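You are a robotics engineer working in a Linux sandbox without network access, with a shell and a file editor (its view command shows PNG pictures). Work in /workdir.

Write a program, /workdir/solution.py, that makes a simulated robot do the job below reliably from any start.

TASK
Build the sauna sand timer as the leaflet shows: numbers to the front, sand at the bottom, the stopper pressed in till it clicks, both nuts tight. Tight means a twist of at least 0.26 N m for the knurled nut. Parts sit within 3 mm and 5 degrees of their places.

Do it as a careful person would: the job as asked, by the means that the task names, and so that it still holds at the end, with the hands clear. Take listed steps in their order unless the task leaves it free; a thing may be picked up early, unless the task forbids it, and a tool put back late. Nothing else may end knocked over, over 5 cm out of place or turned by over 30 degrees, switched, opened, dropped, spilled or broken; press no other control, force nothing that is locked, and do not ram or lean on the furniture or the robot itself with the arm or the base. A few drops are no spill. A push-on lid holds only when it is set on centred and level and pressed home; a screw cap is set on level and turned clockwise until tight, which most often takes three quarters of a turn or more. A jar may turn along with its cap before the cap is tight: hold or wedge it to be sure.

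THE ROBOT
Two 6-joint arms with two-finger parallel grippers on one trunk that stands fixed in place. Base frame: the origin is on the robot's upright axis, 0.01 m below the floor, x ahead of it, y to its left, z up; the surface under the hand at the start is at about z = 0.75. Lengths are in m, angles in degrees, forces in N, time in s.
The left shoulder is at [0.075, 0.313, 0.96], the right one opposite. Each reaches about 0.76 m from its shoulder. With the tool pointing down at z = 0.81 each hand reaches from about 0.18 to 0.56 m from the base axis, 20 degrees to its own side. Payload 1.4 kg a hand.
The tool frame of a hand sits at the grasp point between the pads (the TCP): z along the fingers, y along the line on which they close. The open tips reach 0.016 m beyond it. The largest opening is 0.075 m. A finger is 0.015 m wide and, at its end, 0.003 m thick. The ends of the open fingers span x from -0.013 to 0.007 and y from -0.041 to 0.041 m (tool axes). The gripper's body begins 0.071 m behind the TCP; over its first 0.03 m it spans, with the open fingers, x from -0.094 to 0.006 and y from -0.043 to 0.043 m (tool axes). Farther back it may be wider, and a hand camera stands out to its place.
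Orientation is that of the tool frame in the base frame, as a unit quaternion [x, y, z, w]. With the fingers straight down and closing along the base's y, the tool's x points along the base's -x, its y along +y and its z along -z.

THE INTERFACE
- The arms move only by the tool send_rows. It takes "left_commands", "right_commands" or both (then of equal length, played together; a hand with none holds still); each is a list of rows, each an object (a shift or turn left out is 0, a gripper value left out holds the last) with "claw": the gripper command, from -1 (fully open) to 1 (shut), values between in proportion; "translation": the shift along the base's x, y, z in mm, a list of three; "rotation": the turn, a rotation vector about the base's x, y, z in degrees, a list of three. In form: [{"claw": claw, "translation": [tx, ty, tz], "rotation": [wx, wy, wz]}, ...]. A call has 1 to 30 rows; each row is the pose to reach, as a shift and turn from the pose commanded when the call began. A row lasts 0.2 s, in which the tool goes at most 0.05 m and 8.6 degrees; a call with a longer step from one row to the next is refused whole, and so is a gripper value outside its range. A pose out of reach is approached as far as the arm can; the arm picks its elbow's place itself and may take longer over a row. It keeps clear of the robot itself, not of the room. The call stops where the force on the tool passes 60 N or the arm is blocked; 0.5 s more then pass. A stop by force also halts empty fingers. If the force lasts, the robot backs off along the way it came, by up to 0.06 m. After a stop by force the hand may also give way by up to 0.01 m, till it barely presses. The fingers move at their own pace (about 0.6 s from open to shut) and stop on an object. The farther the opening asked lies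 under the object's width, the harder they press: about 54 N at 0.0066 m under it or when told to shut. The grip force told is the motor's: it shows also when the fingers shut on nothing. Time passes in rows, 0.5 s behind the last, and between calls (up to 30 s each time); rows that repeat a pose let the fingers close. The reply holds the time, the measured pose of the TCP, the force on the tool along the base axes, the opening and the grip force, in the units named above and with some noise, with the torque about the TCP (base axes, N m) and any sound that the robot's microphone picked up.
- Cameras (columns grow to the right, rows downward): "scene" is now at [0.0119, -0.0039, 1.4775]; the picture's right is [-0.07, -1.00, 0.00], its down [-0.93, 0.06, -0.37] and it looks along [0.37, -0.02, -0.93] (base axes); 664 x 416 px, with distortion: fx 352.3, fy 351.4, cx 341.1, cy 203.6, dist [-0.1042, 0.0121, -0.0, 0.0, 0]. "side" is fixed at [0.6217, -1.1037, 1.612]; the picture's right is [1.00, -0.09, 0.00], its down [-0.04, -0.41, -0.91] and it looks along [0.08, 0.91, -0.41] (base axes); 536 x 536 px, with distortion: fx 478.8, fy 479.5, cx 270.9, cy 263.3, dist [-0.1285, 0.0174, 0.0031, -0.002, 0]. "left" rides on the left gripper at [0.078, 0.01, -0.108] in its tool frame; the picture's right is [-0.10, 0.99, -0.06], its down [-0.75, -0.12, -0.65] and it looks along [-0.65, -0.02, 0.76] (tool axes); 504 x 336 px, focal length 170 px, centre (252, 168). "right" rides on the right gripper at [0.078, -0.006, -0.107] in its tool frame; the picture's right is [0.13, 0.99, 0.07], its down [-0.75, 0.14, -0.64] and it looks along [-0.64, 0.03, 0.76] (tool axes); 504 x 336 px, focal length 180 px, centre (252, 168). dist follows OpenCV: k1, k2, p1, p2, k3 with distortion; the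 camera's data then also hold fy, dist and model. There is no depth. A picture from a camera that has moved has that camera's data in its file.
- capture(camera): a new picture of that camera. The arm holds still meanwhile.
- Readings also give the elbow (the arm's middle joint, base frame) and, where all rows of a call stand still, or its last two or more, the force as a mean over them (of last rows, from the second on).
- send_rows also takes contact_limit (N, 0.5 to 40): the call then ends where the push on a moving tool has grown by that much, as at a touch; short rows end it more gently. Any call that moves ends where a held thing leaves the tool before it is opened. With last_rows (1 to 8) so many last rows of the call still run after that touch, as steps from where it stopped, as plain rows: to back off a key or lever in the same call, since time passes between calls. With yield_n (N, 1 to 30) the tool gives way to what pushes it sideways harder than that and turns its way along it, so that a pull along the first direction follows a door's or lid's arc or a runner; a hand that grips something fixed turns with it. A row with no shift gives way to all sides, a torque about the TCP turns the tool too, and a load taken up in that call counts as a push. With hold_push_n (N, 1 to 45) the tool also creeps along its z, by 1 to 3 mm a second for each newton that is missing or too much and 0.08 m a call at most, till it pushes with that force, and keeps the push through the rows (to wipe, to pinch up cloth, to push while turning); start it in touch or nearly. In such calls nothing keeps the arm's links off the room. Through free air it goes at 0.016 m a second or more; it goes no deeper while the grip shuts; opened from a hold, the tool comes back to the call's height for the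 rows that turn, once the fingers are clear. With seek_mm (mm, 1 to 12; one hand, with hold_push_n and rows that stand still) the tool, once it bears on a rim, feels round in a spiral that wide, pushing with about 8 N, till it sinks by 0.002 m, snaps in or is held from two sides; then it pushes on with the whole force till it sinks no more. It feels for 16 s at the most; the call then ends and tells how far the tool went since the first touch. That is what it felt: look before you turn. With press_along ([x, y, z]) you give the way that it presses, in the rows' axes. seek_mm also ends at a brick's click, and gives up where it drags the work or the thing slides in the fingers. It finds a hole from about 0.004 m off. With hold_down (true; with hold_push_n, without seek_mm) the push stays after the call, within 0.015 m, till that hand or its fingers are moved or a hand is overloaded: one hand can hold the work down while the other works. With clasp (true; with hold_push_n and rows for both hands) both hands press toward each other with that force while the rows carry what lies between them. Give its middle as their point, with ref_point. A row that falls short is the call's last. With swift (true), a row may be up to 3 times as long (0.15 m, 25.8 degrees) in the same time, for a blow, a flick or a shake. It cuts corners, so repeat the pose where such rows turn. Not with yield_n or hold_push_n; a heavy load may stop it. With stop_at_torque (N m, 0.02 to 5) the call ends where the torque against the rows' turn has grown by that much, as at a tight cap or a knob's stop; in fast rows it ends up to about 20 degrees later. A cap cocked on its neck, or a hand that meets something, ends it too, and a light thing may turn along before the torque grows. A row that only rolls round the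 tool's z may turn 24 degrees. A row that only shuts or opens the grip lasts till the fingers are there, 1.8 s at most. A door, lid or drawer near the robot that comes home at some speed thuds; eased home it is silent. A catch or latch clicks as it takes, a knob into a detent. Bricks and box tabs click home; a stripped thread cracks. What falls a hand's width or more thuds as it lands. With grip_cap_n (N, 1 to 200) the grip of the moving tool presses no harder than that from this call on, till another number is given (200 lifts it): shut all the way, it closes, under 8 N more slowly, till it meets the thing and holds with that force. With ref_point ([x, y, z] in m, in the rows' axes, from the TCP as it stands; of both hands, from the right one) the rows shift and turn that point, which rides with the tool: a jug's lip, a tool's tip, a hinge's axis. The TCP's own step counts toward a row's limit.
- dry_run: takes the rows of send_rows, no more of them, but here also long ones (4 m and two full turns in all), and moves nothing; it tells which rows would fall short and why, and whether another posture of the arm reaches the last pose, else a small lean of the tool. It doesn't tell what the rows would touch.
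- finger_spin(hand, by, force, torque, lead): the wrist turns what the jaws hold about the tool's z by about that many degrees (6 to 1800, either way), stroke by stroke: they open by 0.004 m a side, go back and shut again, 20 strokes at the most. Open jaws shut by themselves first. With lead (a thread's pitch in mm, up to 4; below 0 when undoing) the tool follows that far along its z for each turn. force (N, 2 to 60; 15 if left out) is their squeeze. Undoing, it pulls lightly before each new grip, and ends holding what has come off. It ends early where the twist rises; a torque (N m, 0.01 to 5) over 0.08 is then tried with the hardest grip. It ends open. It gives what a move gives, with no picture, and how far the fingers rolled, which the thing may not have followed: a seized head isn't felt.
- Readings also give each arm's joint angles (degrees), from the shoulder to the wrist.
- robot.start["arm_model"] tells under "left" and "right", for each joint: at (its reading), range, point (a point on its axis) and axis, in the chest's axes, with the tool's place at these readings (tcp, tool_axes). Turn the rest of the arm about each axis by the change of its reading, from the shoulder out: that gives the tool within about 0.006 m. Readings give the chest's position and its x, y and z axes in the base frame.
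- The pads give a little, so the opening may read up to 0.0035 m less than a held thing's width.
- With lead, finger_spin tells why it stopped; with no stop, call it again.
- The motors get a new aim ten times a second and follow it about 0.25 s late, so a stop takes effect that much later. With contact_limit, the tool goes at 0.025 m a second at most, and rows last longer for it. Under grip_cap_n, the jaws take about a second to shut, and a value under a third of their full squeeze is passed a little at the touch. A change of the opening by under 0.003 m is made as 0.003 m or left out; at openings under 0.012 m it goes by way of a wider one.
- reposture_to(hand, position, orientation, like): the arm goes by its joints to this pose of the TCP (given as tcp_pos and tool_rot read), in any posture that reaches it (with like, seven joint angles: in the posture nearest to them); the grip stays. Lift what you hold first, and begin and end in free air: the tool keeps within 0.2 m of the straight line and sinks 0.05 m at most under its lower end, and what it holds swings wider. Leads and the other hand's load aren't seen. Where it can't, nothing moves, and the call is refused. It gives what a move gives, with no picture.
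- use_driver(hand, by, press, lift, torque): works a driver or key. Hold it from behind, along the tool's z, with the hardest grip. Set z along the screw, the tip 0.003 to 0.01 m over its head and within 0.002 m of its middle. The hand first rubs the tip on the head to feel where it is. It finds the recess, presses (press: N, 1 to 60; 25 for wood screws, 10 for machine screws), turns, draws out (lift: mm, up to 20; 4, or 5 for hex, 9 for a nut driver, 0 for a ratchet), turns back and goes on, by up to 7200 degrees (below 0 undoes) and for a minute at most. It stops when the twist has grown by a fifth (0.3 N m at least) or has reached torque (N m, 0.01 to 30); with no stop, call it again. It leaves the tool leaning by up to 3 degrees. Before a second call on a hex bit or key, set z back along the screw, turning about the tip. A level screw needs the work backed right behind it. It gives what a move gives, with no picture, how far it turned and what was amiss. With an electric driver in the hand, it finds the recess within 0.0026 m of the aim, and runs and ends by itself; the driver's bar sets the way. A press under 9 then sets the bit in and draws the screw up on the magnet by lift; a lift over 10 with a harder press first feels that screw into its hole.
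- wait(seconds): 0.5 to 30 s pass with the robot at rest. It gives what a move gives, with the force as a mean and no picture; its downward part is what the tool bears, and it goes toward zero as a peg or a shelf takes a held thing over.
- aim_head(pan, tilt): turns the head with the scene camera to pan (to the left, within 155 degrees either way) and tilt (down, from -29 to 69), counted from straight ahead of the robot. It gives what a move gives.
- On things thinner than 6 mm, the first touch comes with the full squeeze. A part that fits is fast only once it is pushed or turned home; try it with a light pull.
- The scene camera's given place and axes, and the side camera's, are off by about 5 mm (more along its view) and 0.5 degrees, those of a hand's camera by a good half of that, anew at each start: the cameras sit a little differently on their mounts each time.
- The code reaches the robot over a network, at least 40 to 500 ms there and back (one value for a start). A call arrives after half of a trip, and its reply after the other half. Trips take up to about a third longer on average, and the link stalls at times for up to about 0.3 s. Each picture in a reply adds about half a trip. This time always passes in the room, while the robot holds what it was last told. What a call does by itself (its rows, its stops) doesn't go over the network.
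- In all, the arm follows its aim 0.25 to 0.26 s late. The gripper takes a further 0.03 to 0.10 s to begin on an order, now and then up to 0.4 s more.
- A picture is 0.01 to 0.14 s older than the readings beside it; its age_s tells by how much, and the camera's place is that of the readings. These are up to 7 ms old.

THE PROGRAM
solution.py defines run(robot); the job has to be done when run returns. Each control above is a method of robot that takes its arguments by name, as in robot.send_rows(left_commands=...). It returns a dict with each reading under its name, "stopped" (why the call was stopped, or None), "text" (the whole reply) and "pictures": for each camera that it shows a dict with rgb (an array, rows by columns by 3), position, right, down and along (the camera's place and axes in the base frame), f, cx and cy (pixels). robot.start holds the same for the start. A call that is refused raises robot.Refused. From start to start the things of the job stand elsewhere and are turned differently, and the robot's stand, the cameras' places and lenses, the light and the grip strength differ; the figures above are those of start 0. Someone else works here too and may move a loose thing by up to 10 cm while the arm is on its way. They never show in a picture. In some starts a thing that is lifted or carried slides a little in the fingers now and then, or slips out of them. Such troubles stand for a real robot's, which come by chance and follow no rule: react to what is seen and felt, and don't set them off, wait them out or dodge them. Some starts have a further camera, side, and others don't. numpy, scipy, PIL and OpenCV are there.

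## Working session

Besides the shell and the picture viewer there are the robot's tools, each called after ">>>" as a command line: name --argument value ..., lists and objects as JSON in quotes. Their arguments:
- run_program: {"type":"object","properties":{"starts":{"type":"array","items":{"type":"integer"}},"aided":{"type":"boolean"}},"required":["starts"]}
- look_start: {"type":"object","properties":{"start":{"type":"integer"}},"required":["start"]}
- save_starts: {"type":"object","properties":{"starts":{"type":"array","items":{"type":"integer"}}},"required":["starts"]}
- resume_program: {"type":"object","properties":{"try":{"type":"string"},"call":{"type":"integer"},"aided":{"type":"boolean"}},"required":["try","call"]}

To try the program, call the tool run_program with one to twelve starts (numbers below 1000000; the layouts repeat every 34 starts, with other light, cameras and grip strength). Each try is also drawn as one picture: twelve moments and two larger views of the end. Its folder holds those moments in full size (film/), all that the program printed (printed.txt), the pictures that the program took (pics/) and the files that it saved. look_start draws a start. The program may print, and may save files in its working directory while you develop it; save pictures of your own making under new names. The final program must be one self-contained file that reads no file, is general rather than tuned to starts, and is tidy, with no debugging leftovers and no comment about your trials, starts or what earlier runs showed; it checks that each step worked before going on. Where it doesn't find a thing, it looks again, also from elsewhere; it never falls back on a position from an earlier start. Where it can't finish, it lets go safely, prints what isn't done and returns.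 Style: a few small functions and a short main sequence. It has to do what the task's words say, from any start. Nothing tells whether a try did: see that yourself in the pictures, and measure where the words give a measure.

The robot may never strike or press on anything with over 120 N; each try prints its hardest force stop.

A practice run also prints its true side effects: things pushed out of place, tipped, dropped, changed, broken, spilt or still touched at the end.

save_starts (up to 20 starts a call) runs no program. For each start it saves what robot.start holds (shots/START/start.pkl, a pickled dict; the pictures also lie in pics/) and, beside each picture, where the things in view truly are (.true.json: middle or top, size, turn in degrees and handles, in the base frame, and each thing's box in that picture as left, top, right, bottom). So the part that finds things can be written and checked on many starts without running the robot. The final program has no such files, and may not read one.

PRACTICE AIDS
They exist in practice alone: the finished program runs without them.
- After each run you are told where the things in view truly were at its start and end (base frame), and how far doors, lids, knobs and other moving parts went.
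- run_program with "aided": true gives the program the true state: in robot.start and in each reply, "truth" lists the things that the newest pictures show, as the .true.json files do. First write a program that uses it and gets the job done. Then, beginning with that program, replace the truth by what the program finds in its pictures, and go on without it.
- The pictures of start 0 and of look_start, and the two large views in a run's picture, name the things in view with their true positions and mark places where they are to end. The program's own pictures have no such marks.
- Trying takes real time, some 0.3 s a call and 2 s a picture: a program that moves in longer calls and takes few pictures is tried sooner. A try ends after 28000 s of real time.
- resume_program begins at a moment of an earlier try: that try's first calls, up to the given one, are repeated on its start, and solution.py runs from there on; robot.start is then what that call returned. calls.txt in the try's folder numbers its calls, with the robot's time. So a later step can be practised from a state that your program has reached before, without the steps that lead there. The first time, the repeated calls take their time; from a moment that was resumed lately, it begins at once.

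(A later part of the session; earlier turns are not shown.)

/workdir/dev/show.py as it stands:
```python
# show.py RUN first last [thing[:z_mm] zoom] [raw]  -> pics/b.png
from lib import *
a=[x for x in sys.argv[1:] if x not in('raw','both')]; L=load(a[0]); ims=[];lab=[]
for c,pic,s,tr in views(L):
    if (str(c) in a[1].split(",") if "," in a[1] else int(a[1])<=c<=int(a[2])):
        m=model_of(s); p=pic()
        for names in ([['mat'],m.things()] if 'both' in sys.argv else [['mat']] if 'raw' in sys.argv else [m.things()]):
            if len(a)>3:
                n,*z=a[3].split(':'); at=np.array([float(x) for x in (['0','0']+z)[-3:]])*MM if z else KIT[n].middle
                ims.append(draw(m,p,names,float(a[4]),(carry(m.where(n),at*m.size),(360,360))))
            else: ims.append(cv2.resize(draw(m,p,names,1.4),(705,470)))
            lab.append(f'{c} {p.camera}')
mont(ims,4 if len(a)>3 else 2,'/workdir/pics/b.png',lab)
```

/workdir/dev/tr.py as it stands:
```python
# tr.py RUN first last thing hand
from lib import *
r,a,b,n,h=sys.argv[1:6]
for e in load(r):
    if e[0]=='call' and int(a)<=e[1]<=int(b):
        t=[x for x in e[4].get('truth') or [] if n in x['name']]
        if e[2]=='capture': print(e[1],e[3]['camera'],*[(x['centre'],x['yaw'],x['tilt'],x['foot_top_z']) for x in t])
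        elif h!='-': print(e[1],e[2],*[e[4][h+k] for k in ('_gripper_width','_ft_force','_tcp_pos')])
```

View /workdir/pics/b.png

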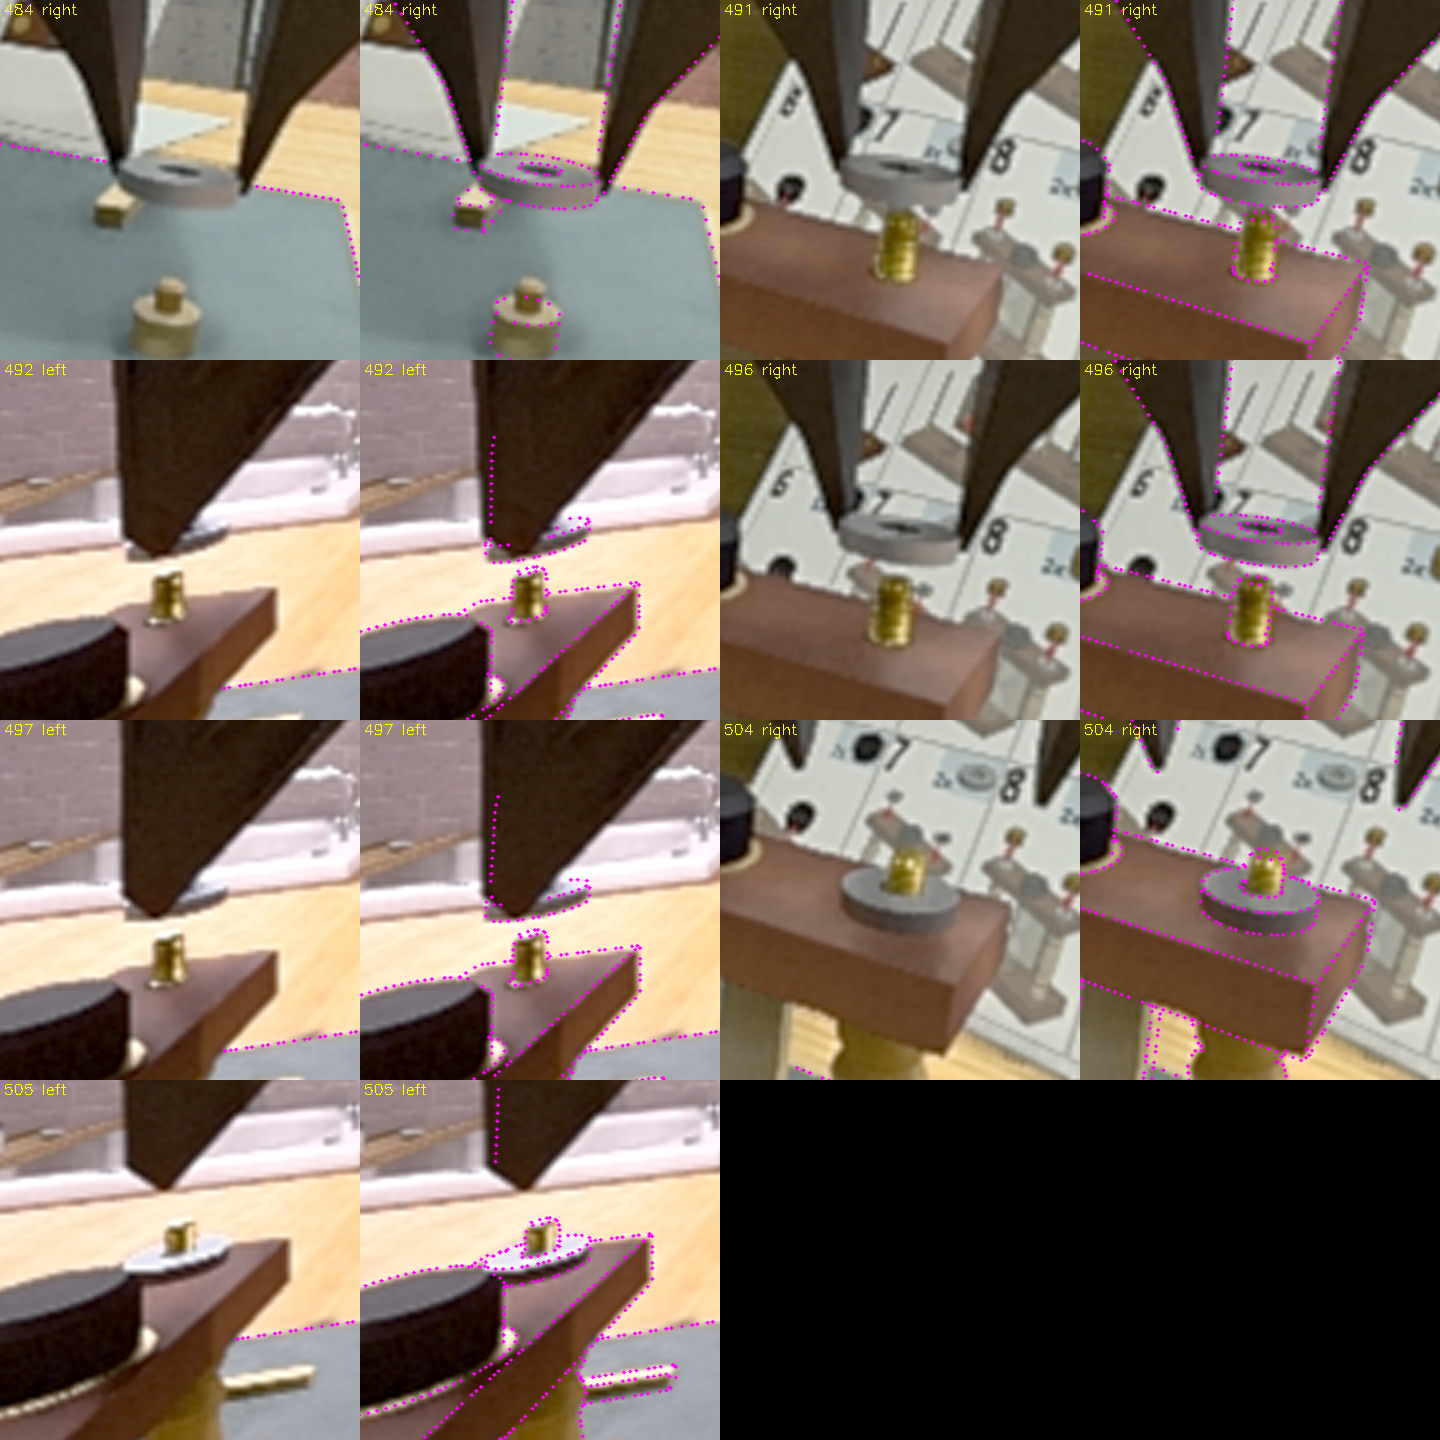

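```bash
cd /workdir/runs; awk '/mount nut 1/,/\[556\]/' 060_start114/log.txt | cut -c1-200; cd ../dev; python tr.py 060_start114 504 553 washer -
```

```text
[505] > mount nut 1 21.3 min
[511] > take nut 1
[511] grip nut 1 left 0.89 0.89 25.49 48.0
[516] > confirm nut 1
[516] sight nut 1 0.9 0.9 26.34 26.23
[516] < confirm nut 1 True
[517]    settle (2.2 1.6 -1.2) (0.1 -0.3 0.1) (0.2 -0.1 -0.2 0.4 -0.1 0.3)
[519] > confirm nut 1
[519] sight nut 1 0.77 0.77 21.96 21.58
[519] < confirm nut 1 True
[521]    settle (0.9 -0.0 1.5) (-0.3 -0.0 0.3) (0.2 0.0 -0.3 0.5 -0.1 0.1)
[522]    settle (0.5 0.3 0.9) (0.1 -0.2 -0.1) (0.2 0.1 -0.3 0.5 -0.1 0.2)
[523] width 25.49 24.3 23.6
[526] held (-1.2 0.4 -0.4) (-0.3 -0.7 0.2) at (254.0 -122.1 -117.3)
[526] sight nut 1 0.67 0.65 16.59 15.66
[526] sight nut 1 0.67 0.78 16.59 20.33
[526] SHIFTED nut 1 (-18.1 0.2 -4.4) (-1.3 5.5 0.9)
[526] spin 0.55
[526] > insert nut 1
[528] view 2.18
[531]    settle (6.7 1.3 5.7) (0.0 -1.3 0.3) (0.2 -0.1 0.7 0.5 -0.3 0.3)
[532]    settle (1.8 -0.6 5.3) (-0.3 -0.9 -0.0) (0.2 0.1 0.7 0.8 -0.3 0.3)
[535] held (-1.4 -0.1 -1.0) (-0.0 -0.2 0.0) at (1.2 1.4 26.0)
[535] sight nut 1 0.2 0.39 8.25 13.06
[535] sight nut 1 0.2 0.61 8.25 23.05
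[535] SHIFTED nut 1 (19.5 -0.0 5.6) (0.5 -5.2 -0.3)
[536]    settle (-1.8 0.7 -4.0) (0.1 0.4 0.1) (0.2 0.1 0.4 0.9 -0.3 0.3)
[537]    settle (-2.4 1.1 -4.0) (0.2 0.8 -0.0) (0.3 -0.1 0.3 0.6 -0.2 0.3)
[538]    settle (-2.3 0.8 -3.8) (0.2 1.0 -0.0) (0.3 -0.3 0.5 0.1 -0.1 0.3)
[539]    settle (-1.1 1.0 -3.6) (0.3 0.5 0.2) (0.3 -0.5 0.5 0.0 -0.3 0.2)
[540]    settle (-2.8 0.1 -3.5) (0.2 0.5 -0.0) (0.2 -0.5 0.1 0.0 -0.3 0.2)
[543] held (-0.1 -0.1 -0.1) (0.2 0.0 -0.2) at (-0.5 -3.0 8.5)
[543] sight nut 1 0.6 0.61 22.77 22.59
[543] sight nut 1 0.6 0.59 22.77 22.31
[544] tap (0.0 0.0 0.0) (0.2 0.3 0.9) (0.2 -0.3 0.2) (-0.6 0.6 1.6)
[545] turned (-0.3 -0.3 6.3) (-3.9 1.0 3.2)
[546] pull 3 (0.5 -0.3 1.4) (-2.1 0.4 -2.4)
[547] pull 4 (0.9 -0.2 2.2) (-0.9 -0.2 -4.2)
[552] TRUE scale [0.565, 0.066, 0.817] 1
[553] > confirm nut 1
[553] sight nut 1 0.73 0.71 34.43 33.96
[553] < confirm nut 1 True
[553] placed True (-55.4 -2.7 145.2) (-0.2 -0.1) base (-0.7 32.4 -0.0)
[553] > tighten nut 1 23.8 min
[553] stroke left 128 58.0
[559] sight nut 1 0.68 0.7 20.19 20.57
[559]  nut (-55.9 -2.8 145.3)
[560]    settle (3.1 2.2 -5.0) (0.3 0.4 0.1) (0.3 -1.2 1.1 -0.3 -0.0 0.3)
[561]    settle (-0.2 0.0 -1.2) (0.2 0.3 0.0) (0.3 -1.4 1.3 -0.5 -0.1 0.3)
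[563]  turned 0.06 (1.0 -1.3 6.3) (0.2 0.7 -0.7)
[564]  turned 0.07 (-5.2 0.3 2.6) (1.1 0.9 -1.1)
[567]    settle (-0.1 0.4 0.3) (-0.2 0.0 0.0) (0.4 -1.3 1.2 -0.4 0.1 0.3)
[569]  turned 0.03 (-1.2 -0.4 5.7) (-0.1 0.8 -1.1)
[570]  turned 0.07 (-4.5 0.6 2.6) (0.3 1.0 -1.2)
[573]    settle (-0.2 -0.6 -1.0) (0.0 -0.2 0.1) (0.3 -1.2 0.9 -0.2 -0.0 0.2)
[575]  turned 0.03 (1.3 -1.6 3.6) (0.3 0.5 -0.3)
[576]  turned 0.08 (-5.5 0.2 1.8) (0.4 1.0 -0.9)
[580] TRUE scale [0.566, 0.065, 0.817] 0
[580] sight nut 1 0.79 0.79 23.46 23.5
[580]  nut (-56.0 -2.8 143.9)
[581]    settle (0.4 0.3 -0.3) (-0.2 -0.0 0.0) (0.3 -1.2 0.8 -0.1 0.1 0.2)
[583]  turned 0.09 (-2.2 -0.3 6.2) (-0.9 0.9 -1.1)
[584]  turned 0.0 (-0.9 -0.2 3.6) (0.1 1.4 -0.7)
[587]    settle (-0.2 0.0 2.7) (-0.2 -0.2 0.0) (0.4 -0.9 0.8 -0.1 0.1 0.2)
[588]    settle (0.2 0.7 0.2) (0.2 0.1 -0.1) (0.4 -1.0 1.0 -0.2 0.1 0.4)
[590]  turned 0.06 (-1.3 -1.5 6.0) (1.3 -0.1 -0.9)
[591]  turned 0.05 (-2.7 -1.0 1.7) (0.2 0.1 -0.7)
[594]    settle (0.4 -0.4 0.8) (-0.2 0.1 0.0) (0.4 -1.2 1.4 -0.5 0.2 0.3)
[596]  turned 0.07 (-1.3 -0.2 3.7) (0.8 -0.1 -0.7)
[597]  turned 0.08 (-0.1 -1.4 3.3) (0.0 -0.4 -0.5)
[601] sight nut 1 0.79 0.8 23.91 24.19
[601]  nut (-56.1 -2.8 142.7)
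[602]    settle (0.4 -0.1 -4.1) (0.3 -0.1 0.0) (0.4 -1.3 1.0 -0.0 0.0 0.3)
[603]    settle (-1.1 0.1 -0.7) (-0.1 0.1 0.0) (0.4 -1.1 0.6 0.1 0.1 0.3)
[605]  turned 0.09 (2.0 -1.9 3.9) (-0.7 0.7 -0.8)
[606]  turned 0.03 (-4.6 1.0 2.6) (-0.5 1.8 -1.4)
[609]    settle (-0.3 -0.1 2.5) (-0.1 -0.0 0.0) (0.4 -1.1 0.8 -0.2 0.1 0.2)
[610]    settle (0.5 0.0 -0.1) (0.1 0.1 -0.3) (0.4 -1.1 0.9 -0.1 0.2 0.4)
[612]  turned 0.01 (-1.7 -0.5 5.7) (1.0 0.1 -0.3)
[613]  turned 0.06 (-5.2 0.2 1.5) (0.5 0.3 -0.7)
[616]    settle (0.4 -0.6 0.1) (-0.1 -0.0 0.3) (0.4 -1.3 1.3 -0.4 0.2 0.2)
[618]  turned 0.08 (-1.4 -0.8 3.5) (1.3 1.0 -0.5)
[619]  turned 0.05 (-4.8 0.8 2.7) (0.0 0.7 -1.1)
[623] sight nut 1 0.83 0.83 24.75 24.93
[623]  nut (-56.2 -2.8 141.3)
[624]    settle (0.6 -0.6 -0.5) (-0.0 -0.1 -0.0) (0.3 -1.3 1.2 -0.2 0.1 0.2)
[626]  turned 0.07 (-1.9 0.0 4.4) (0.4 0.3 -0.8)
[627]  turned 0.04 (0.7 -0.9 5.5) (0.6 0.5 -0.7)
[630]    settle (-0.0 0.0 3.4) (-0.1 -0.1 0.1) (0.4 -1.2 1.5 -0.6 0.2 0.1)
[631]    settle (-0.4 0.3 -1.0) (0.1 0.2 -0.1) (0.4 -1.3 1.5 -0.6 0.2 0.2)
[633]  turned 0.05 (-1.5 -0.2 4.9) (0.2 0.3 -0.7)
[634]  turned 0.09 (-5.6 0.3 2.6) (0.1 0.8 -0.9)
[637]    settle (-0.2 0.8 -4.4) (0.2 0.2 0.0) (0.4 -1.4 1.1 -0.2 0.2 0.3)
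[638]    settle (-0.4 -0.3 4.1) (-0.1 -0.1 0.0) (0.4 -1.2 1.4 -0.6 0.2 0.2)
[639]    settle (-0.4 0.5 -0.8) (-0.2 -0.1 -0.1) (0.4 -0.9 0.7 -0.0 0.3 0.3)
[641]  turned 0.08 (1.3 -1.0 4.7) (1.0 0.6 -0.2)
[642]  turned 0.04 (0.5 -0.9 4.3) (-0.6 0.0 -0.7)
[646] sight nut 1 0.79 0.79 23.24 23.67
[646]  nut (-56.2 -2.8 140.3)
[647]    settle (1.0 -0.3 -1.8) (0.1 -0.2 0.2) (0.4 -1.1 0.7 0.1 0.1 0.2)
[649]  turned 0.02 (0.2 -1.4 4.5) (0.6 0.6 -0.8)
[650]  turned 0.02 (-3.1 0.5 2.5) (0.4 0.9 -1.5)
[653]    settle (-0.8 0.6 -3.7) (0.3 0.4 0.1) (0.4 -1.3 0.7 0.1 0.1 0.2)
[654]    settle (-0.2 -0.3 0.7) (0.1 0.1 0.1) (0.3 -1.4 1.0 -0.2 0.0 0.1)
[656]  turned 0.09 (-1.3 0.0 4.8) (0.7 0.1 -0.9)
[657]  turned 0.06 (-4.3 1.1 2.2) (-0.0 0.2 -0.7)
[660]    settle (1.0 -0.2 2.7) (-0.3 -0.0 -0.3) (0.4 -1.4 1.3 -0.4 0.2 0.3)
[661]    settle (-0.4 -0.2 0.7) (-0.1 -0.1 -0.1) (0.4 -1.3 1.1 -0.3 0.3 0.3)
[663]  turned 0.08 (0.3 -0.1 6.2) (1.2 0.1 -0.5)
[664]  turned 0.0 (-2.5 -1.0 1.3) (-0.2 0.2 -0.6)
[668] sight nut 1 0.74 0.77 22.16 22.87
[668]  nut (-56.3 -2.8 138.8)
[669]    settle (-0.6 -0.6 2.2) (-0.1 -0.3 -0.1) (0.4 -1.0 0.9 -0.1 0.2 0.3)
[670]    settle (-0.5 0.5 -0.1) (0.4 0.2 0.2) (0.3 -1.2 1.2 -0.6 0.1 0.2)
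[672]  turned 0.08 (-1.9 0.3 6.0) (0.6 0.0 -1.0)
[673]  turned 0.59 (-4.0 -0.9 2.5) (1.0 1.4 -0.8)
[677] sight nut 1 0.77 0.78 22.91 23.33
[677]  nut (-56.3 -2.8 138.4)
[678]    settle (0.9 -0.8 0.5) (-0.2 -0.2 -0.3) (0.3 -1.1 1.2 -0.3 0.2 0.4)
[680]  wind 0.52 (0.2 -2.3 5.3) (7.8 -0.1 18.1)
[681]  wind 0.64 (1.1 -2.2 6.3) (8.4 -0.0 17.8)
[681] wound 16 True 0.58 0.05 138.43
[683] > mount nut 2 33.9 min
[687] > take nut 2
[687] grip nut 2 right 0.84 0.84 25.48 42.0
[691] > confirm nut 2
[691] sight nut 2 0.8 0.8 23.19 23.11
[691] < confirm nut 2 True
[692]    settle (-3.6 -0.3 -3.1) (-0.0 0.5 0.4) (0.1 -0.2 -0.5 0.2 0.4 0.3)
[694] > confirm nut 2
[694] sight nut 2 0.8 0.81 21.18 21.04
[694] < confirm nut 2 True
[696]    settle (0.4 0.6 0.4) (-0.1 -0.1 0.0) (0.0 -0.2 -0.4 0.2 0.3 0.3)
[697] width 25.48 24.2 23.3
[700] held (-0.2 0.9 -0.1) (-0.0 0.3 0.0) at (234.8 -130.4 -107.3)
[700] sight nut 2 0.53 0.57 12.71 13.57
[700] sight nut 2 0.53 0.61 12.71 14.16
[700] spin 0.99
[700] > insert nut 2
[701] view 2.17
[703]    settle (-2.5 -2.5 -6.5) (-0.4 0.7 0.2) (0.1 -0.2 -0.6 -0.2 0.1 0.4)
[704]    settle (-2.2 0.7 -3.6) (-0.1 0.5 -0.1) (0.0 -0.2 -0.9 0.0 0.1 0.2)
[707] held (-0.4 1.0 0.4) (0.0 0.3 0.0) at (-1.0 -1.3 13.4)
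[707] sight nut 2 0.75 0.77 27.31 29.68
[707] sight nut 2 0.75 0.77 27.31 29.69
[708]    settle (0.3 1.4 1.2) (0.1 -0.3 0.0) (-0.1 -0.2 -0.9 0.1 0.0 0.1)
[711] held (-0.4 1.0 0.4) (0.0 0.3 -0.0) at (-1.7 0.1 13.5)
[711] sight nut 2 0.7 0.71 25.24 27.61
[711] sight nut 2 0.7 0.7 25.24 27.08
[712] tap (0.0 0.0 0.0) (1.3 -0.4 2.4) (0.3 -0.4 0.2) (0.6 -0.1 0.7)
[713] turned (0.5 0.3 6.0) (0.5 -0.5 0.1)
[714] pull 3 (0.9 -0.3 2.1) (0.1 0.0 -1.5)
[715] pull 4 (1.2 -0.1 2.6) (1.8 1.1 -2.6)
[716] pull 5 (1.4 0.3 2.9) (-1.5 -0.7 -3.4)
[717] pull 6 (1.5 0.2 3.6) (-0.4 1.1 -2.5)
[718] pull 7 (1.7 0.4 3.9) (-1.0 -0.2 -3.8)
[723] TRUE scale [0.567, 0.065, 0.817] 0
[724] > confirm nut 2
[724] sight nut 2 0.68 0.66 32.09 31.15
[724] < confirm nut 2 True
[724] placed True (55.8 -2.8 144.8) (-0.0 -0.4) base (0.7 33.3 -0.0)
[724] > tighten nut 2 35.3 min
[724] stroke right 112 42.0
[729] sight nut 2 0.73 0.72 19.5 19.21
[729]  nut (55.8 -3.0 144.9)
[730]    settle (-1.6 -0.7 -5.6) (-0.1 0.3 0.3) (0.0 0.0 -1.1 0.6 0.2 0.4)
[731]    settle (0.5 0.2 5.2) (0.2 -0.2 0.1) (0.1 0.0 -0.5 0.1 0.3 0.4)
[732]    settle (-0.2 0.8 -2.8) (0.0 0.2 -0.1) (0.0 -0.0 -0.7 0.4 0.3 0.2)
[734]  turned 0.1 (0.7 -1.5 5.6) (-0.2 -0.1 -0.9)
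[735]  turned 0.03 (-0.2 -1.1 1.2) (0.0 -0.2 -0.7)
[738]    settle (-0.1 0.3 -0.7) (-0.1 -0.0 0.1) (-0.0 -0.1 -0.7 0.4 0.3 0.2)
[740]  turned 0.05 (1.6 -0.4 4.6) (-0.5 -0.6 -1.5)
[741]  turned 0.06 (-1.0 -2.5 2.1) (-0.5 -0.4 -2.1)
[744]    settle (1.0 -0.6 1.6) (-0.0 -0.2 -0.0) (0.0 -0.1 -0.5 0.3 0.2 0.3)
[746]  turned 0.09 (2.5 0.9 4.3) (-0.8 -0.5 -2.0)
[747]  turned 0.06 (-2.9 -3.0 0.8) (-0.3 0.0 -2.5)
[751] sight nut 2 0.79 0.79 22.0 22.05
[751]  nut (55.8 -3.0 143.9)
[752]    settle (-1.0 0.2 -1.9) (-0.2 0.3 -0.1) (-0.0 -0.1 -0.6 0.3 0.1 0.2)
[754]  turned 0.06 (1.8 0.4 4.0) (-1.2 -0.1 -1.1)
[755]  turned 0.1 (-2.9 -4.0 1.6) (-0.6 0.6 -2.1)
[758]    settle (0.0 -0.3 0.1) (0.1 0.1 0.1) (0.0 -0.2 -0.5 0.2 0.2 0.2)
[760]  turned 0.04 (-0.1 0.7 5.0) (-1.3 -0.4 -1.7)
[761]  turned 0.08 (-1.4 -2.4 1.8) (-1.5 0.6 -2.2)
[764]    settle (-0.0 -0.2 1.8) (0.1 -0.4 -0.0) (0.0 0.2 -1.1 0.6 0.2 0.2)
[766]  turned 0.06 (-0.7 -0.8 4.2) (-1.5 -0.2 -2.1)
[767]  turned 0.1 (-2.7 -2.8 1.8) (-1.2 0.9 -2.3)
[771] sight nut 2 0.79 0.79 21.9 22.05
[771]  nut (55.8 -3.0 142.7)
[772]    settle (-0.4 0.5 0.1) (-0.2 0.2 0.2) (-0.0 -0.1 -0.4 0.0 0.2 0.3)
[774]  turned 0.07 (2.3 -0.2 4.8) (-0.6 0.4 -1.7)
[775]  turned 0.1 (-2.1 -3.9 1.9) (-0.3 0.4 -2.6)
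[778]    settle (0.6 -1.0 -1.7) (0.2 -0.1 0.1) (0.1 -0.0 -0.8 0.4 0.3 0.5)
[780]  turned 0.04 (0.6 1.3 5.3) (-1.0 -0.4 -1.6)
[781]  turned 0.03 (-2.2 -1.5 1.5) (-1.4 0.4 -2.4)
[784]    settle (-1.0 -0.8 -1.6) (-0.2 0.3 -0.1) (0.1 -0.0 -0.9 0.3 0.3 0.5)
[786]  turned 0.08 (1.7 0.5 3.6) (-1.8 -0.0 -1.8)
[787]  turned 0.12 (-3.8 -4.2 2.1) (-1.1 0.8 -2.7)
[791] TRUE scale [0.563, 0.065, 0.817] 3
[791] sight nut 2 0.79 0.8 21.94 22.23
[791]  nut (55.8 -2.9 141.9)
[792]    settle (-0.1 1.2 1.5) (-0.1 -0.1 -0.1) (-0.0 -0.0 -0.8 0.2 0.1 0.3)
[794]  turned 0.04 (-0.1 0.1 3.1) (0.1 -0.6 -1.4)
[795]  turned 0.09 (-3.0 -4.5 1.0) (-0.7 0.4 -1.9)
[798]    settle (1.2 0.1 2.5) (-0.0 -0.1 0.2) (-0.0 -0.3 0.1 -0.4 0.1 0.5)
[799]    settle (-0.9 -0.6 -7.9) (0.0 0.7 -0.2) (0.0 -0.5 -0.6 0.2 0.3 0.3)
[800]    settle (-0.5 0.1 1.0) (-0.1 -0.2 0.2) (0.0 -0.3 -0.7 0.2 0.2 0.5)
[802]  turned 0.05 (-0.4 -0.1 5.0) (-1.2 -0.0 -2.1)
[803]  turned 0.08 (-2.6 -3.3 1.1) (-1.1 1.1 -2.2)
[806]    settle (0.6 0.2 2.9) (0.1 -0.3 -0.1) (-0.0 -0.2 -0.7 0.2 0.1 0.4)
[807]    settle (0.1 0.3 0.5) (0.1 0.1 -0.2) (-0.0 -0.2 -0.7 0.3 0.1 0.2)
[809]  turned 0.05 (0.7 -0.7 5.7) (-1.2 -0.1 -2.2)
[810]  turned 0.08 (-4.0 -3.2 2.4) (-0.6 0.6 -2.5)
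[814] TRUE scale [0.562, 0.064, 0.817] 5
[814] sight nut 2 0.85 0.85 23.54 23.46
[814]  nut (55.8 -2.9 140.6)
[815]    settle (0.7 0.2 3.1) (0.1 -0.2 0.2) (0.0 -0.2 -0.1 -0.1 0.2 0.4)
[816]    settle (0.2 0.1 -3.3) (0.0 0.2 -0.1) (0.0 -0.4 -0.3 0.1 0.2 0.3)
[817]    settle (-0.6 -0.3 -2.3) (-0.3 0.2 0.1) (0.0 -0.5 -0.3 -0.0 0.2 0.4)
[819]  turned 0.02 (1.0 0.0 5.2) (-0.8 -0.2 -1.1)
[820]  turned 0.03 (-2.4 -2.2 1.1) (-1.1 0.5 -1.7)
[823]    settle (0.6 -0.0 4.0) (0.5 -0.5 0.1) (0.1 -0.2 -0.6 0.3 0.4 0.4)
[824]    settle (-0.9 -0.6 -1.6) (-0.2 0.2 -0.1) (0.1 -0.1 -0.9 0.4 0.3 0.4)
[826]  turned 0.07 (2.4 0.9 4.2) (-0.4 0.3 -2.2)
[827]  turned 0.1 (-1.4 -2.4 1.1) (-0.2 0.3 -2.9)
[829] TEXT ['heard: thud', 'stops so far: 1, the hardest at 60 N']
[830]    settle (-0.2 1.0 0.8) (0.2 0.1 0.0) (0.0 -0.1 -0.8 0.4 0.4 0.3)
[832]  turned 0.03 (1.4 0.9 6.2) (-0.9 -0.1 -1.7)
[833]  turned 0.04 (-2.1 -2.3 1.5) (-0.5 0.7 -2.4)
[837] sight nut 2 0.84 0.85 22.88 23.07
[837]  nut (55.8 -2.8 139.5)
[838]    settle (0.7 0.2 0.4) (-0.1 0.1 -0.2) (0.0 -0.3 -0.4 0.2 0.3 0.1)
[840]  turned 0.07 (3.7 0.5 4.4) (-0.3 0.1 -1.3)
[841]  turned 0.07 (-1.8 -2.8 1.9) (-0.4 0.4 -2.5)
[844]    settle (0.2 0.0 2.0) (0.3 -0.2 0.2) (0.1 -0.1 -0.4 0.2 0.4 0.2)
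[845]    settle (-0.7 -0.4 -3.8) (-0.2 0.2 -0.1) (0.0 -0.1 -1.0 0.6 0.3 0.2)
[846]    settle (0.8 0.6 1.9) (0.0 -0.3 0.0) (0.0 -0.1 -0.7 0.5 0.3 0.2)
[848]  turned 0.04 (-0.2 0.2 4.7) (-0.1 -0.4 -1.6)
[849]  turned 0.04 (-2.4 -2.7 1.6) (-0.6 0.8 -2.2)
[852]    settle (-0.2 0.1 1.1) (-0.0 -0.1 0.0) (-0.0 -0.1 -0.6 0.4 0.2 0.2)
[854]  turned 0.02 (1.7 1.9 4.1) (-0.8 -0.1 -2.2)
[855]  turned 0.07 (-1.9 -2.0 1.8) (-0.2 0.8 -2.6)
[859] sight nut 2 0.88 0.89 24.29 24.46
[859]  nut (55.8 -2.8 138.8)
[860]    settle (0.2 -0.0 0.9) (0.0 0.0 -0.1) (-0.0 -0.0 -0.6 0.4 0.2 0.2)
[862]  turned 0.89 (1.3 -1.3 4.3) (1.2 1.4 -1.9)
[866] sight nut 2 0.86 0.86 23.43 23.43
[866]  nut (55.8 -2.7 138.5)
[867]    settle (-0.0 -0.3 3.0) (0.1 -0.2 -0.1) (0.0 0.2 -0.7 0.4 0.2 0.1)
[868]    settle (-0.7 -0.3 -3.7) (-0.1 0.3 0.0) (0.0 0.1 -1.0 0.6 0.3 0.1)
[869]    settle (-1.4 -0.3 -3.4) (-0.1 0.3 0.1) (0.0 0.1 -1.3 0.7 0.3 0.2)
[870]    settle (1.3 0.2 4.4) (-0.1 -0.3 0.3) (0.0 -0.2 -0.2 -0.2 0.2 0.5)
[871]    settle (0.6 -0.1 -4.5) (0.1 0.1 -0.3) (0.0 -0.2 -0.7 0.5 0.2 0.2)
[872]    settle (-1.9 0.3 -1.8) (-0.0 0.6 0.0) (0.0 -0.3 -0.8 0.4 0.3 0.1)
[874]  wind 0.79 (4.1 0.0 5.3) (5.8 -2.5 14.0)
[874] wound 19 True 0.4 0.07 138.45
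[876] > mount scale 43.6 min
[876] > straighten scale 43.6 min
[876] > come_close scale
[879] TRUE scale [0.571, 0.066, 0.817] 6
[879] leans 5.7:53 5.7:53 0.5:29 -1.9:25 -3.5:26 -4.3:25 -5.4:23
[879] lean 4.42 0.83
[879] > prod_scale
[879] prod 0.67 left (0.9 0.2 -0.3) (-31.8 8.2 57.5)
[888]  prod 15.0 (-0.5 17.3 -12.4) (0.5 0.7 -0.7)
[889]  prod 9.0 (-0.1 8.3 -3.1) (1.9 0.1 -1.4)
[890]  prod 6.0 (0.4 6.2 -1.5) (1.5 0.3 -0.9)
[891]  prod 4.0 (0.1 4.4 0.5) (2.2 -0.5 -1.3)
[893] leans 5.5:25 5.5:25 5.2:24 4.8:23 -1.9:-3 -2.7:-2 -6.5:19
[893] lean 5.03 0.79
[894]  prod 3.0 (0.4 2.9 0.7) (1.2 0.0 -1.6)
[896] TRUE scale [0.57, 0.066, 0.817] 5
[896] leans 5.0:25 5.0:25 4.9:24 2.6:10 -1.3:-2 -3.5:3 -7.3:15
[896] lean 4.51 0.76
[897]  prod 2.0 (-0.2 1.7 -0.5) (2.1 0.3 -0.6)
[899] TRUE scale [0.569, 0.066, 0.817] 4
[899] leans 4.0:22 4.0:23 3.9:23 3.2:20 -0.7:3 -4.0:11 -6.3:16
[899] lean 3.6 0.69
[900]  prod 1.0 (-0.1 2.0 -0.5) (1.1 0.2 -1.0)
[902] leans 4.0:23 4.0:23 3.9:23 3.5:21 -0.7:5 -4.2:13 -6.1:17
[902] lean 3.59 0.7
[903]  prod 0.0 (0.4 0.8 0.2) (0.6 0.1 -1.1)
[905] TRUE scale [0.568, 0.065, 0.817] 2
[905] leans 8.5:7 1.9:24 1.9:24 1.6:25 0.3:19 -2.3:20 -3.0:21
[905] lean 1.39 0.66
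[906]  prod -1.0 (0.5 -0.9 1.1) (1.7 0.0 -1.2)
[908] TRUE scale [0.566, 0.065, 0.817] 0
[908] leans 9.0:7 5.6:3 -0.1:31 -0.1:32 -0.4:35 -0.5:41 -3.6:25
[908] lean -0.99 0.66
[909] > come_close scale
[913] leans 5.2:27 1.7:31 3.9:37 -0.0:70 -0.0:69 -3.8:58 -7.0:40
[913] lean -0.25 0.77
[914] cpu 151
504 right ([0.535, 0.116, 0.891], 145.0, 1, [0.889, 0.893]) ([0.552, 0.008, 0.891], 110.0, 1, [0.889, 0.893])
505 left ([0.535, 0.116, 0.891], 145.0, 1, [0.889, 0.893]) ([0.552, 0.008, 0.891], 110.0, 1, [0.889, 0.893])
511 scene ([0.535, 0.116, 0.891], 145.0, 1, [0.889, 0.893]) ([0.552, 0.008, 0.891], 110.0, 1, [0.889, 0.893])
516 left ([0.535, 0.116, 0.891], 145.0, 1, [0.889, 0.893]) ([0.552, 0.008, 0.891], 110.0, 1, [0.889, 0.893])
519 left ([0.535, 0.116, 0.891], 145.0, 1, [0.889, 0.893]) ([0.552, 0.008, 0.891], 110.0, 1, [0.889, 0.893])
526 left ([0.535, 0.116, 0.891], 145.0, 1, [0.889, 0.893]) ([0.552, 0.008, 0.891], 110.0, 1, [0.889, 0.893])
534 left ([0.535, 0.116, 0.891], 145.0, 1, [0.889, 0.893]) ([0.552, 0.008, 0.891], 110.0, 1, [0.889, 0.893])
535 right ([0.535, 0.116, 0.891], 145.0, 1, [0.889, 0.893]) ([0.552, 0.008, 0.891], 110.0, 1, [0.889, 0.893])
542 left ([0.535, 0.116, 0.891], 145.0, 1, [0.889, 0.893]) ([0.552, 0.008, 0.891], 110.0, 1, [0.889, 0.893])
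543 right ([0.535, 0.116, 0.891], 145.0, 1, [0.889, 0.893]) ([0.552, 0.008, 0.891], 110.0, 1, [0.889, 0.893])
552 left ([0.535, 0.117, 0.891], 136.0, 0, [0.889, 0.893]) ([0.567, 0.007, 0.891], 45.0, 0, [0.889, 0.893])
553 right ([0.535, 0.117, 0.891], 136.0, 0, [0.889, 0.893]) ([0.567, 0.007, 0.891], 45.0, 0, [0.889, 0.893])
```

```bash
cd /workdir/dev; export OMP_NUM_THREADS=1; python tr.py 060_start114 531 553 "timer base" left; python tr.py 060_start114 534 553 "nut" -;  python tr.py 060_start114 542 553 "crossbar" -; python show.py 060_start114 "542,543,552,553," 0 raw
```

```text
531 send_rows 0.0243 [-0.4, 0.4, 2.9] [0.5277, 0.1216, 0.913]
532 send_rows 0.0243 [-0.7, 0.2, 4.3] [0.5228, 0.1198, 0.9127]
533 wait 0.0243 [-0.9, 1.0, 3.3] [0.5228, 0.1198, 0.9128]
534 left ([0.546, 0.062, 0.829], -81.0, 0, [0.757, 0.901])
535 right ([0.546, 0.062, 0.829], -81.0, 0, [0.757, 0.901])
536 send_rows 0.0243 [-0.5, 0.3, 2.5] [0.5291, 0.1181, 0.9146]
537 send_rows 0.0243 [-0.7, 0.5, 2.1] [0.5286, 0.1185, 0.9147]
538 send_rows 0.0243 [0.9, 0.3, 1.2] [0.5288, 0.1182, 0.9149]
539 send_rows 0.0243 [1.0, 1.1, 0.4] [0.5299, 0.1184, 0.915]
540 send_rows 0.0243 [-0.3, 0.1, -0.2] [0.5282, 0.1175, 0.9151]
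541 wait 0.0243 [0.6, 0.1, 0.0] [0.5282, 0.1175, 0.9151]
542 left ([0.546, 0.062, 0.829], -81.0, 0, [0.757, 0.901])
543 right ([0.546, 0.062, 0.829], -81.0, 0, [0.757, 0.901])
544 send_rows 0.0243 [-0.6, 0.6, 1.6] [0.5309, 0.1177, 0.9135]
545 send_rows 0.0243 [-3.9, 1.0, 3.2] [0.5329, 0.123, 0.9139]
546 send_rows 0.0243 [-2.1, 0.4, -2.4] [0.5334, 0.1227, 0.9153]
547 send_rows 0.0243 [-0.9, -0.2, -4.2] [0.5338, 0.1228, 0.9161]
548 send_rows 0.0243 [-1.2, 0.7, -0.9] [0.5337, 0.1232, 0.9147]
549 send_rows 0.0484 [-1.0, 0.8, -0.9] [0.5347, 0.1232, 0.9152]
550 send_rows 0.0484 [-1.5, -0.3, -0.8] [0.5362, 0.1239, 0.9503]
551 wait 0.0484 [-0.8, -0.2, -0.8] [0.5362, 0.1239, 0.9503]
552 left ([0.546, 0.063, 0.829], -81.0, 0, [0.757, 0.901])
553 right ([0.546, 0.063, 0.829], -81.0, 0, [0.757, 0.901])
534 left ([0.562, 0.065, 0.817], -81.0, 5, [0.765, 0.869]) ([0.527, 0.118, 0.909], -15.0, 6, [0.899, 0.92]) ([0.469, -0.244, 0.766], -160.0, 0, [0.757, 0.775])
535 right ([0.562, 0.065, 0.817], -81.0, 5, [0.765, 0.869]) ([0.527, 0.118, 0.909], -15.0, 6, [0.899, 0.92]) ([0.469, -0.244, 0.766], -160.0, 0, [0.757, 0.775])
542 left ([0.562, 0.065, 0.817], -81.0, 5, [0.765, 0.869]) ([0.531, 0.116, 0.91], -15.0, 1, [0.901, 0.919]) ([0.469, -0.244, 0.766], -160.0, 0, [0.757, 0.775])
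543 right ([0.562, 0.065, 0.817], -81.0, 5, [0.765, 0.869]) ([0.531, 0.116, 0.91], -15.0, 1, [0.901, 0.919]) ([0.469, -0.244, 0.766], -160.0, 0, [0.757, 0.775])
552 left ([0.565, 0.066, 0.817], -81.0, 1, [0.765, 0.869]) ([0.534, 0.117, 0.908], -60.0, 0, [0.899, 0.917]) ([0.47, -0.244, 0.766], -160.0, 0, [0.757, 0.775])
553 right ([0.565, 0.066, 0.817], -81.0, 1, [0.765, 0.869]) ([0.534, 0.117, 0.908], -60.0, 0, [0.899, 0.917]) ([0.47, -0.244, 0.766], -160.0, 0, [0.757, 0.775])
542 left ([0.544, 0.062, 0.882], -81.0, 0, [0.875, 0.889])
543 right ([0.544, 0.062, 0.882], -81.0, 0, [0.875, 0.889])
552 left ([0.544, 0.063, 0.882], -81.0, 0, [0.875, 0.889])
553 right ([0.544, 0.063, 0.882], -81.0, 0, [0.875, 0.889])
```

View /workdir/pics/b.png

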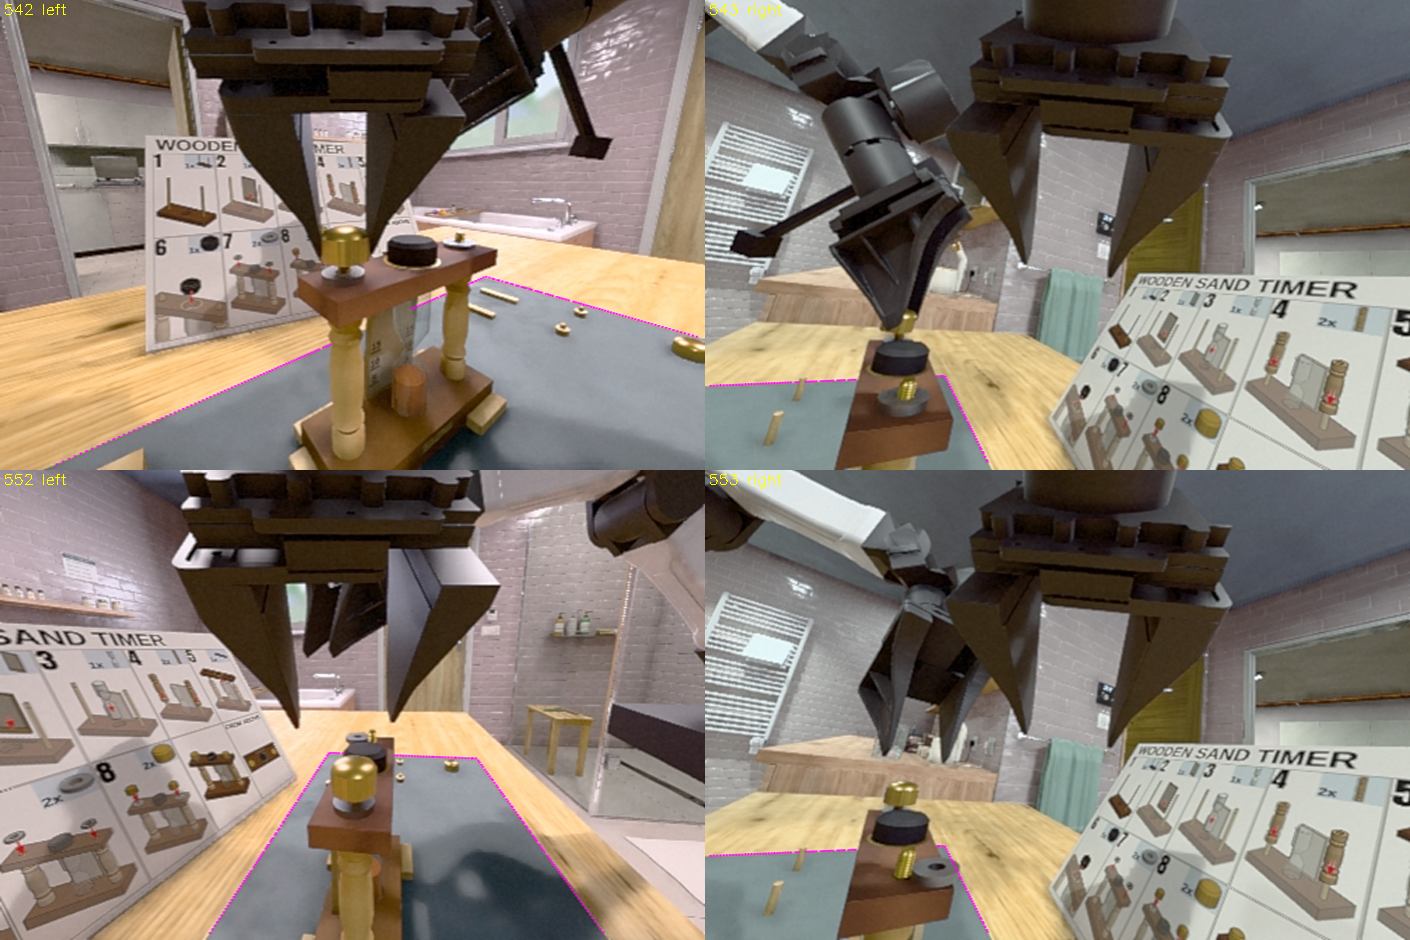

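```bash
cd /workdir/dev; export OMP_NUM_THREADS=1; python tr.py 060_start37 33 44 "spindle" left | cut -c1-200; sed -n '/^\[88\]/,/^\[104\]/p;/^\[125\]/,/^\[138\]/p;/^\[171\]/,$p' ../runs/060_start37/log.txt | grep -v "trial\|confirm" | cut -c1-160 | head -90; python show.py 060_start37 "38,93,96,128," 0 "spindle 1" 2.2 both
```

```text
33 left ([0.476, 0.381, 0.806], 88.0, 0, [0.76, 0.852]) ([0.443, 0.274, 0.806], 76.0, 0, [0.76, 0.852])
34 send_rows 0.036 [-0.4, 0.2, 0.5] [0.4437, 0.2751, 0.8279]
35 send_rows 0.0186 [0.3, -0.1, 0.1] [0.4437, 0.2758, 0.828]
36 send_rows 0.0168 [-0.6, -0.5, -1.0] [0.4406, 0.2751, 0.8605]
37 wait 0.0168 [-0.1, 0.5, -1.8] [0.4406, 0.2751, 0.8605]
38 left ([0.476, 0.381, 0.806], 88.0, 0, [0.76, 0.852]) ([0.437, 0.274, 0.814], 63.0, 1, [0.767, 0.86])
39 send_rows 0.0168 [-0.5, 0.4, 0.6] [0.4613, 0.2784, 0.9066]
40 send_rows 0.0 [0.3, -0.9, 1.1] [0.4612, 0.279, 0.9061]
41 send_rows 0.0 [-0.7, 0.1, 0.6] [0.4613, 0.279, 0.9061]
42 send_rows 0.0 [0.3, -0.6, 0.7] [0.4595, 0.2785, 0.8943]
43 wait 0.0 [-0.9, -0.6, 0.6] [0.4595, 0.2785, 0.8943]
44 left ([0.476, 0.381, 0.806], 88.0, 0, [0.76, 0.852]) ([0.465, 0.24, 0.769], -117.0, 90, [0.756, 0.781])
[88] > take spindle 1
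[88] grip spindle 1 left 0.86 0.86 19.77 34.0
[93] sight spindle 1 0.93 0.94 47.11 47.54
[94]    settle (0.3 1.5 4.2) (-0.5 0.4 -0.1) (0.3 1.0 -0.5 -0.1 0.6 0.6)
[96] sight spindle 1 0.92 0.92 56.64 57.18
[98]    settle (-0.2 0.1 4.8) (0.2 -0.2 0.0) (0.3 1.3 -0.5 -0.5 0.4 0.5)
[99]    settle (1.6 0.5 4.8) (0.7 -0.5 0.0) (0.2 1.4 -0.2 -1.0 -0.2 0.4)
[100]    settle (-1.0 0.6 4.7) (0.7 -0.2 -0.2) (0.1 1.7 -0.3 -1.4 -0.5 0.3)
[101]    settle (-2.2 1.1 4.7) (0.9 0.2 -0.1) (-0.0 1.9 -0.3 -2.3 -0.8 0.1)
[102]    settle (-2.1 4.1 4.6) (1.6 0.0 0.1) (-0.1 2.1 -0.3 -3.2 -1.5 -0.1)
[102] ! take spindle 1 the left hand is held back
[102] ! mount spindle 1 the left hand is held back
[102] > back_off
[104] > mount spindle 1 5.3 min
[125] sight spindle 1 0.94 0.93 53.08 52.65
[126]    settle (0.3 1.8 4.6) (0.4 -0.4 -0.1) (0.1 0.8 -0.3 -0.1 -0.4 0.1)
[128] sight spindle 1 0.93 0.92 63.03 62.4
[130]    settle (1.8 -0.5 4.1) (-0.3 -0.3 -0.0) (0.1 0.9 -0.1 -0.4 -0.3 0.2)
[131]    settle (0.3 0.7 3.7) (-0.1 -0.2 0.4) (0.2 1.4 -0.4 -0.3 -0.2 0.0)
[132]    settle (1.4 -0.1 3.9) (0.3 -0.5 -0.2) (0.1 1.7 -0.3 -0.5 -0.4 0.0)
[133]    settle (-0.1 0.5 4.2) (-0.3 0.3 0.1) (0.2 1.8 0.0 -1.1 -0.2 0.1)
[134]    settle (0.7 0.9 3.8) (-0.3 -0.3 -0.0) (0.3 2.1 0.0 -1.2 -0.1 0.3)
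[135]    settle (0.4 -0.1 3.8) (-0.2 -0.3 0.1) (0.4 2.5 -0.1 -1.2 0.0 0.2)
[136]    settle (0.6 0.5 3.7) (-0.2 -0.2 -0.0) (0.4 2.7 -0.1 -1.4 0.1 0.3)
[136] ! take spindle 1 the left hand is held back
[136] ! mount spindle 1 the left hand is held back
[136] > back_off
[138] > mount spindle 1 7.1 min
[171] held (-0.1 -0.5 0.5) (0.1 -0.2 -0.2) at (163.7 -42.7 46.7)
[171] sight spindle 1 0.67 0.66 39.92 39.14
[171] sight spindle 1 0.67 0.66 39.92 38.95
[171] spin 0.0
[171] > set_down spindle 1
[171] spot (50.0 -90.0 10.5) 90.0 (-1.0 0.0 -0.0)
[175] held (-0.3 -0.4 0.7) (0.1 -0.1 -0.3) at (225.4 -40.2 47.2)
[175] sight spindle 1 0.66 0.63 46.87 46.4
[175] sight spindle 1 0.66 0.62 46.87 45.08
[176]    settle (0.7 1.7 3.1) (-0.5 0.3 0.1) (0.4 0.3 0.1 -0.4 0.5 0.4)
[179] held (-0.1 -0.0 0.1) (0.1 -0.0 -0.5) at (227.1 -42.2 24.2)
[179] sight spindle 1 0.65 0.65 45.38 47.12
[179] sight spindle 1 0.65 0.64 45.38 46.16
[180]    settle (0.8 -0.3 1.7) (-0.0 -0.2 0.2) (0.4 0.5 0.1 -0.5 0.5 0.3)
[184] sight spindle 1 0.75 0.76 41.81 42.0
[184] rests (49.5 -91.4 10.5) (-57.3 0.4)
[188] > take spindle 1
[188] grip spindle 1 left 0.86 0.86 19.74 34.0
[192] sight spindle 1 -0.0 0.11 -0.12 5.65
[192] ! take spindle 1 the spindle 1 is no longer there
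[192] ! mount spindle 1 the spindle 1 is no longer there
[192] > back_off
[194] > mount spindle 1 10.2 min
[197] > search_for spindle 1
[205] > locate spindle 1
[205] < locate spindle 1 True
[205] > take spindle 1
[205] grip spindle 1 left 0.64 0.64 19.74 26.0
[209] sight spindle 1 0.93 0.93 49.5 49.45
[210]    settle (0.1 1.9 4.7) (0.5 -0.4 -0.1) (0.1 0.9 -0.4 -0.1 -0.5 0.1)
[212] sight spindle 1 0.91 0.91 59.09 58.82
[214]    settle (2.6 0.3 8.0) (-0.0 -0.6 0.1) (0.1 1.4 -0.2 -0.5 -0.4 0.0)
[215]    settle (1.8 -0.1 8.3) (-0.3 -0.3 0.3) (0.2 2.0 -0.1 -0.9 -0.2 -0.0)
[216]    settle (1.6 -0.0 8.1) (-0.2 -0.1 0.3) (0.2 2.4 0.2 -1.5 -0.0 -0.1)
[217]    settle (1.9 -0.4 8.3) (-0.6 -0.4 0.1) (0.3 2.9 0.4 -2.0 0.3 -0.0)
[218]    settle (2.8 -0.5 8.3) (-0.5 -0.4 0.6) (0.4 3.4 0.5 -2.3 0.7 -0.3)
[218] ! take spindle 1 the left hand is held back
[218] ! mount spindle 1 the left hand is held back
[218] > back_off
[220] > mount spindle 1 11.7 min
[223] > search_for spindle 1
[235] > locate spindle 1
[235] < locate spindle 1 True
[235] > take spindle 1
[235] grip spindle 1 left 0.34 0.34 19.74 18.0
[238] sight spindle 1 0.94 0.93 52.55 51.96
[239]    settle (0.3 1.6 4.8) (0.6 -0.4 -0.0) (0.0 0.8 -0.2 -0.2 -0.5 -0.0)
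[241] sight spindle 1 0.93 0.93 63.82 63.94
[243]    settle (0.5 -1.3 4.4) (-0.3 -0.1 -0.2) (-0.0 1.0 -0.1 -0.6 -0.4 0.1)
[244]    settle (-0.5 0.3 4.4) (0.0 -0.1 0.2) (-0.0 1.5 -0.3 -0.7 -0.4 -0.0)
[245]    settle (0.2 1.4 4.1) (-0.4 -0.2 0.1) (0.2 1.8 -0.4 -0.9 -0.2 0.1)
[246]    settle (2.4 1.8 4.2) (0.3 -0.5 0.2) (0.3 2.1 -0.3 -1.0 -0.3 0.1)
[247]    settle (0.8 0.2 4.3) (-0.3 -0.2 -0.0) (0.3 2.4 -0.1 -1.3 -0.2 0.2)
[248]    settle (1.1 -0.3 4.3) (-0.4 -0.2 0.2) (0.4 2.7 -0.1 -1.4 0.1 0.2)
[249]    settle (2.4 -0.0 4.3) (-0.2 -0.5 -0.1) (0.4 2.8 0.2 -1.6 0.2 0.3)
[249] ! take spindle 1 the left hand is held back
[249] ! mount spindle 1 the left hand is held back
[249] > back_off
[251] > mount spindle 1 13.3 min
[254] > search_for spindle 1
[266] > locate spindle 1
[266] < locate spindle 1 True
```

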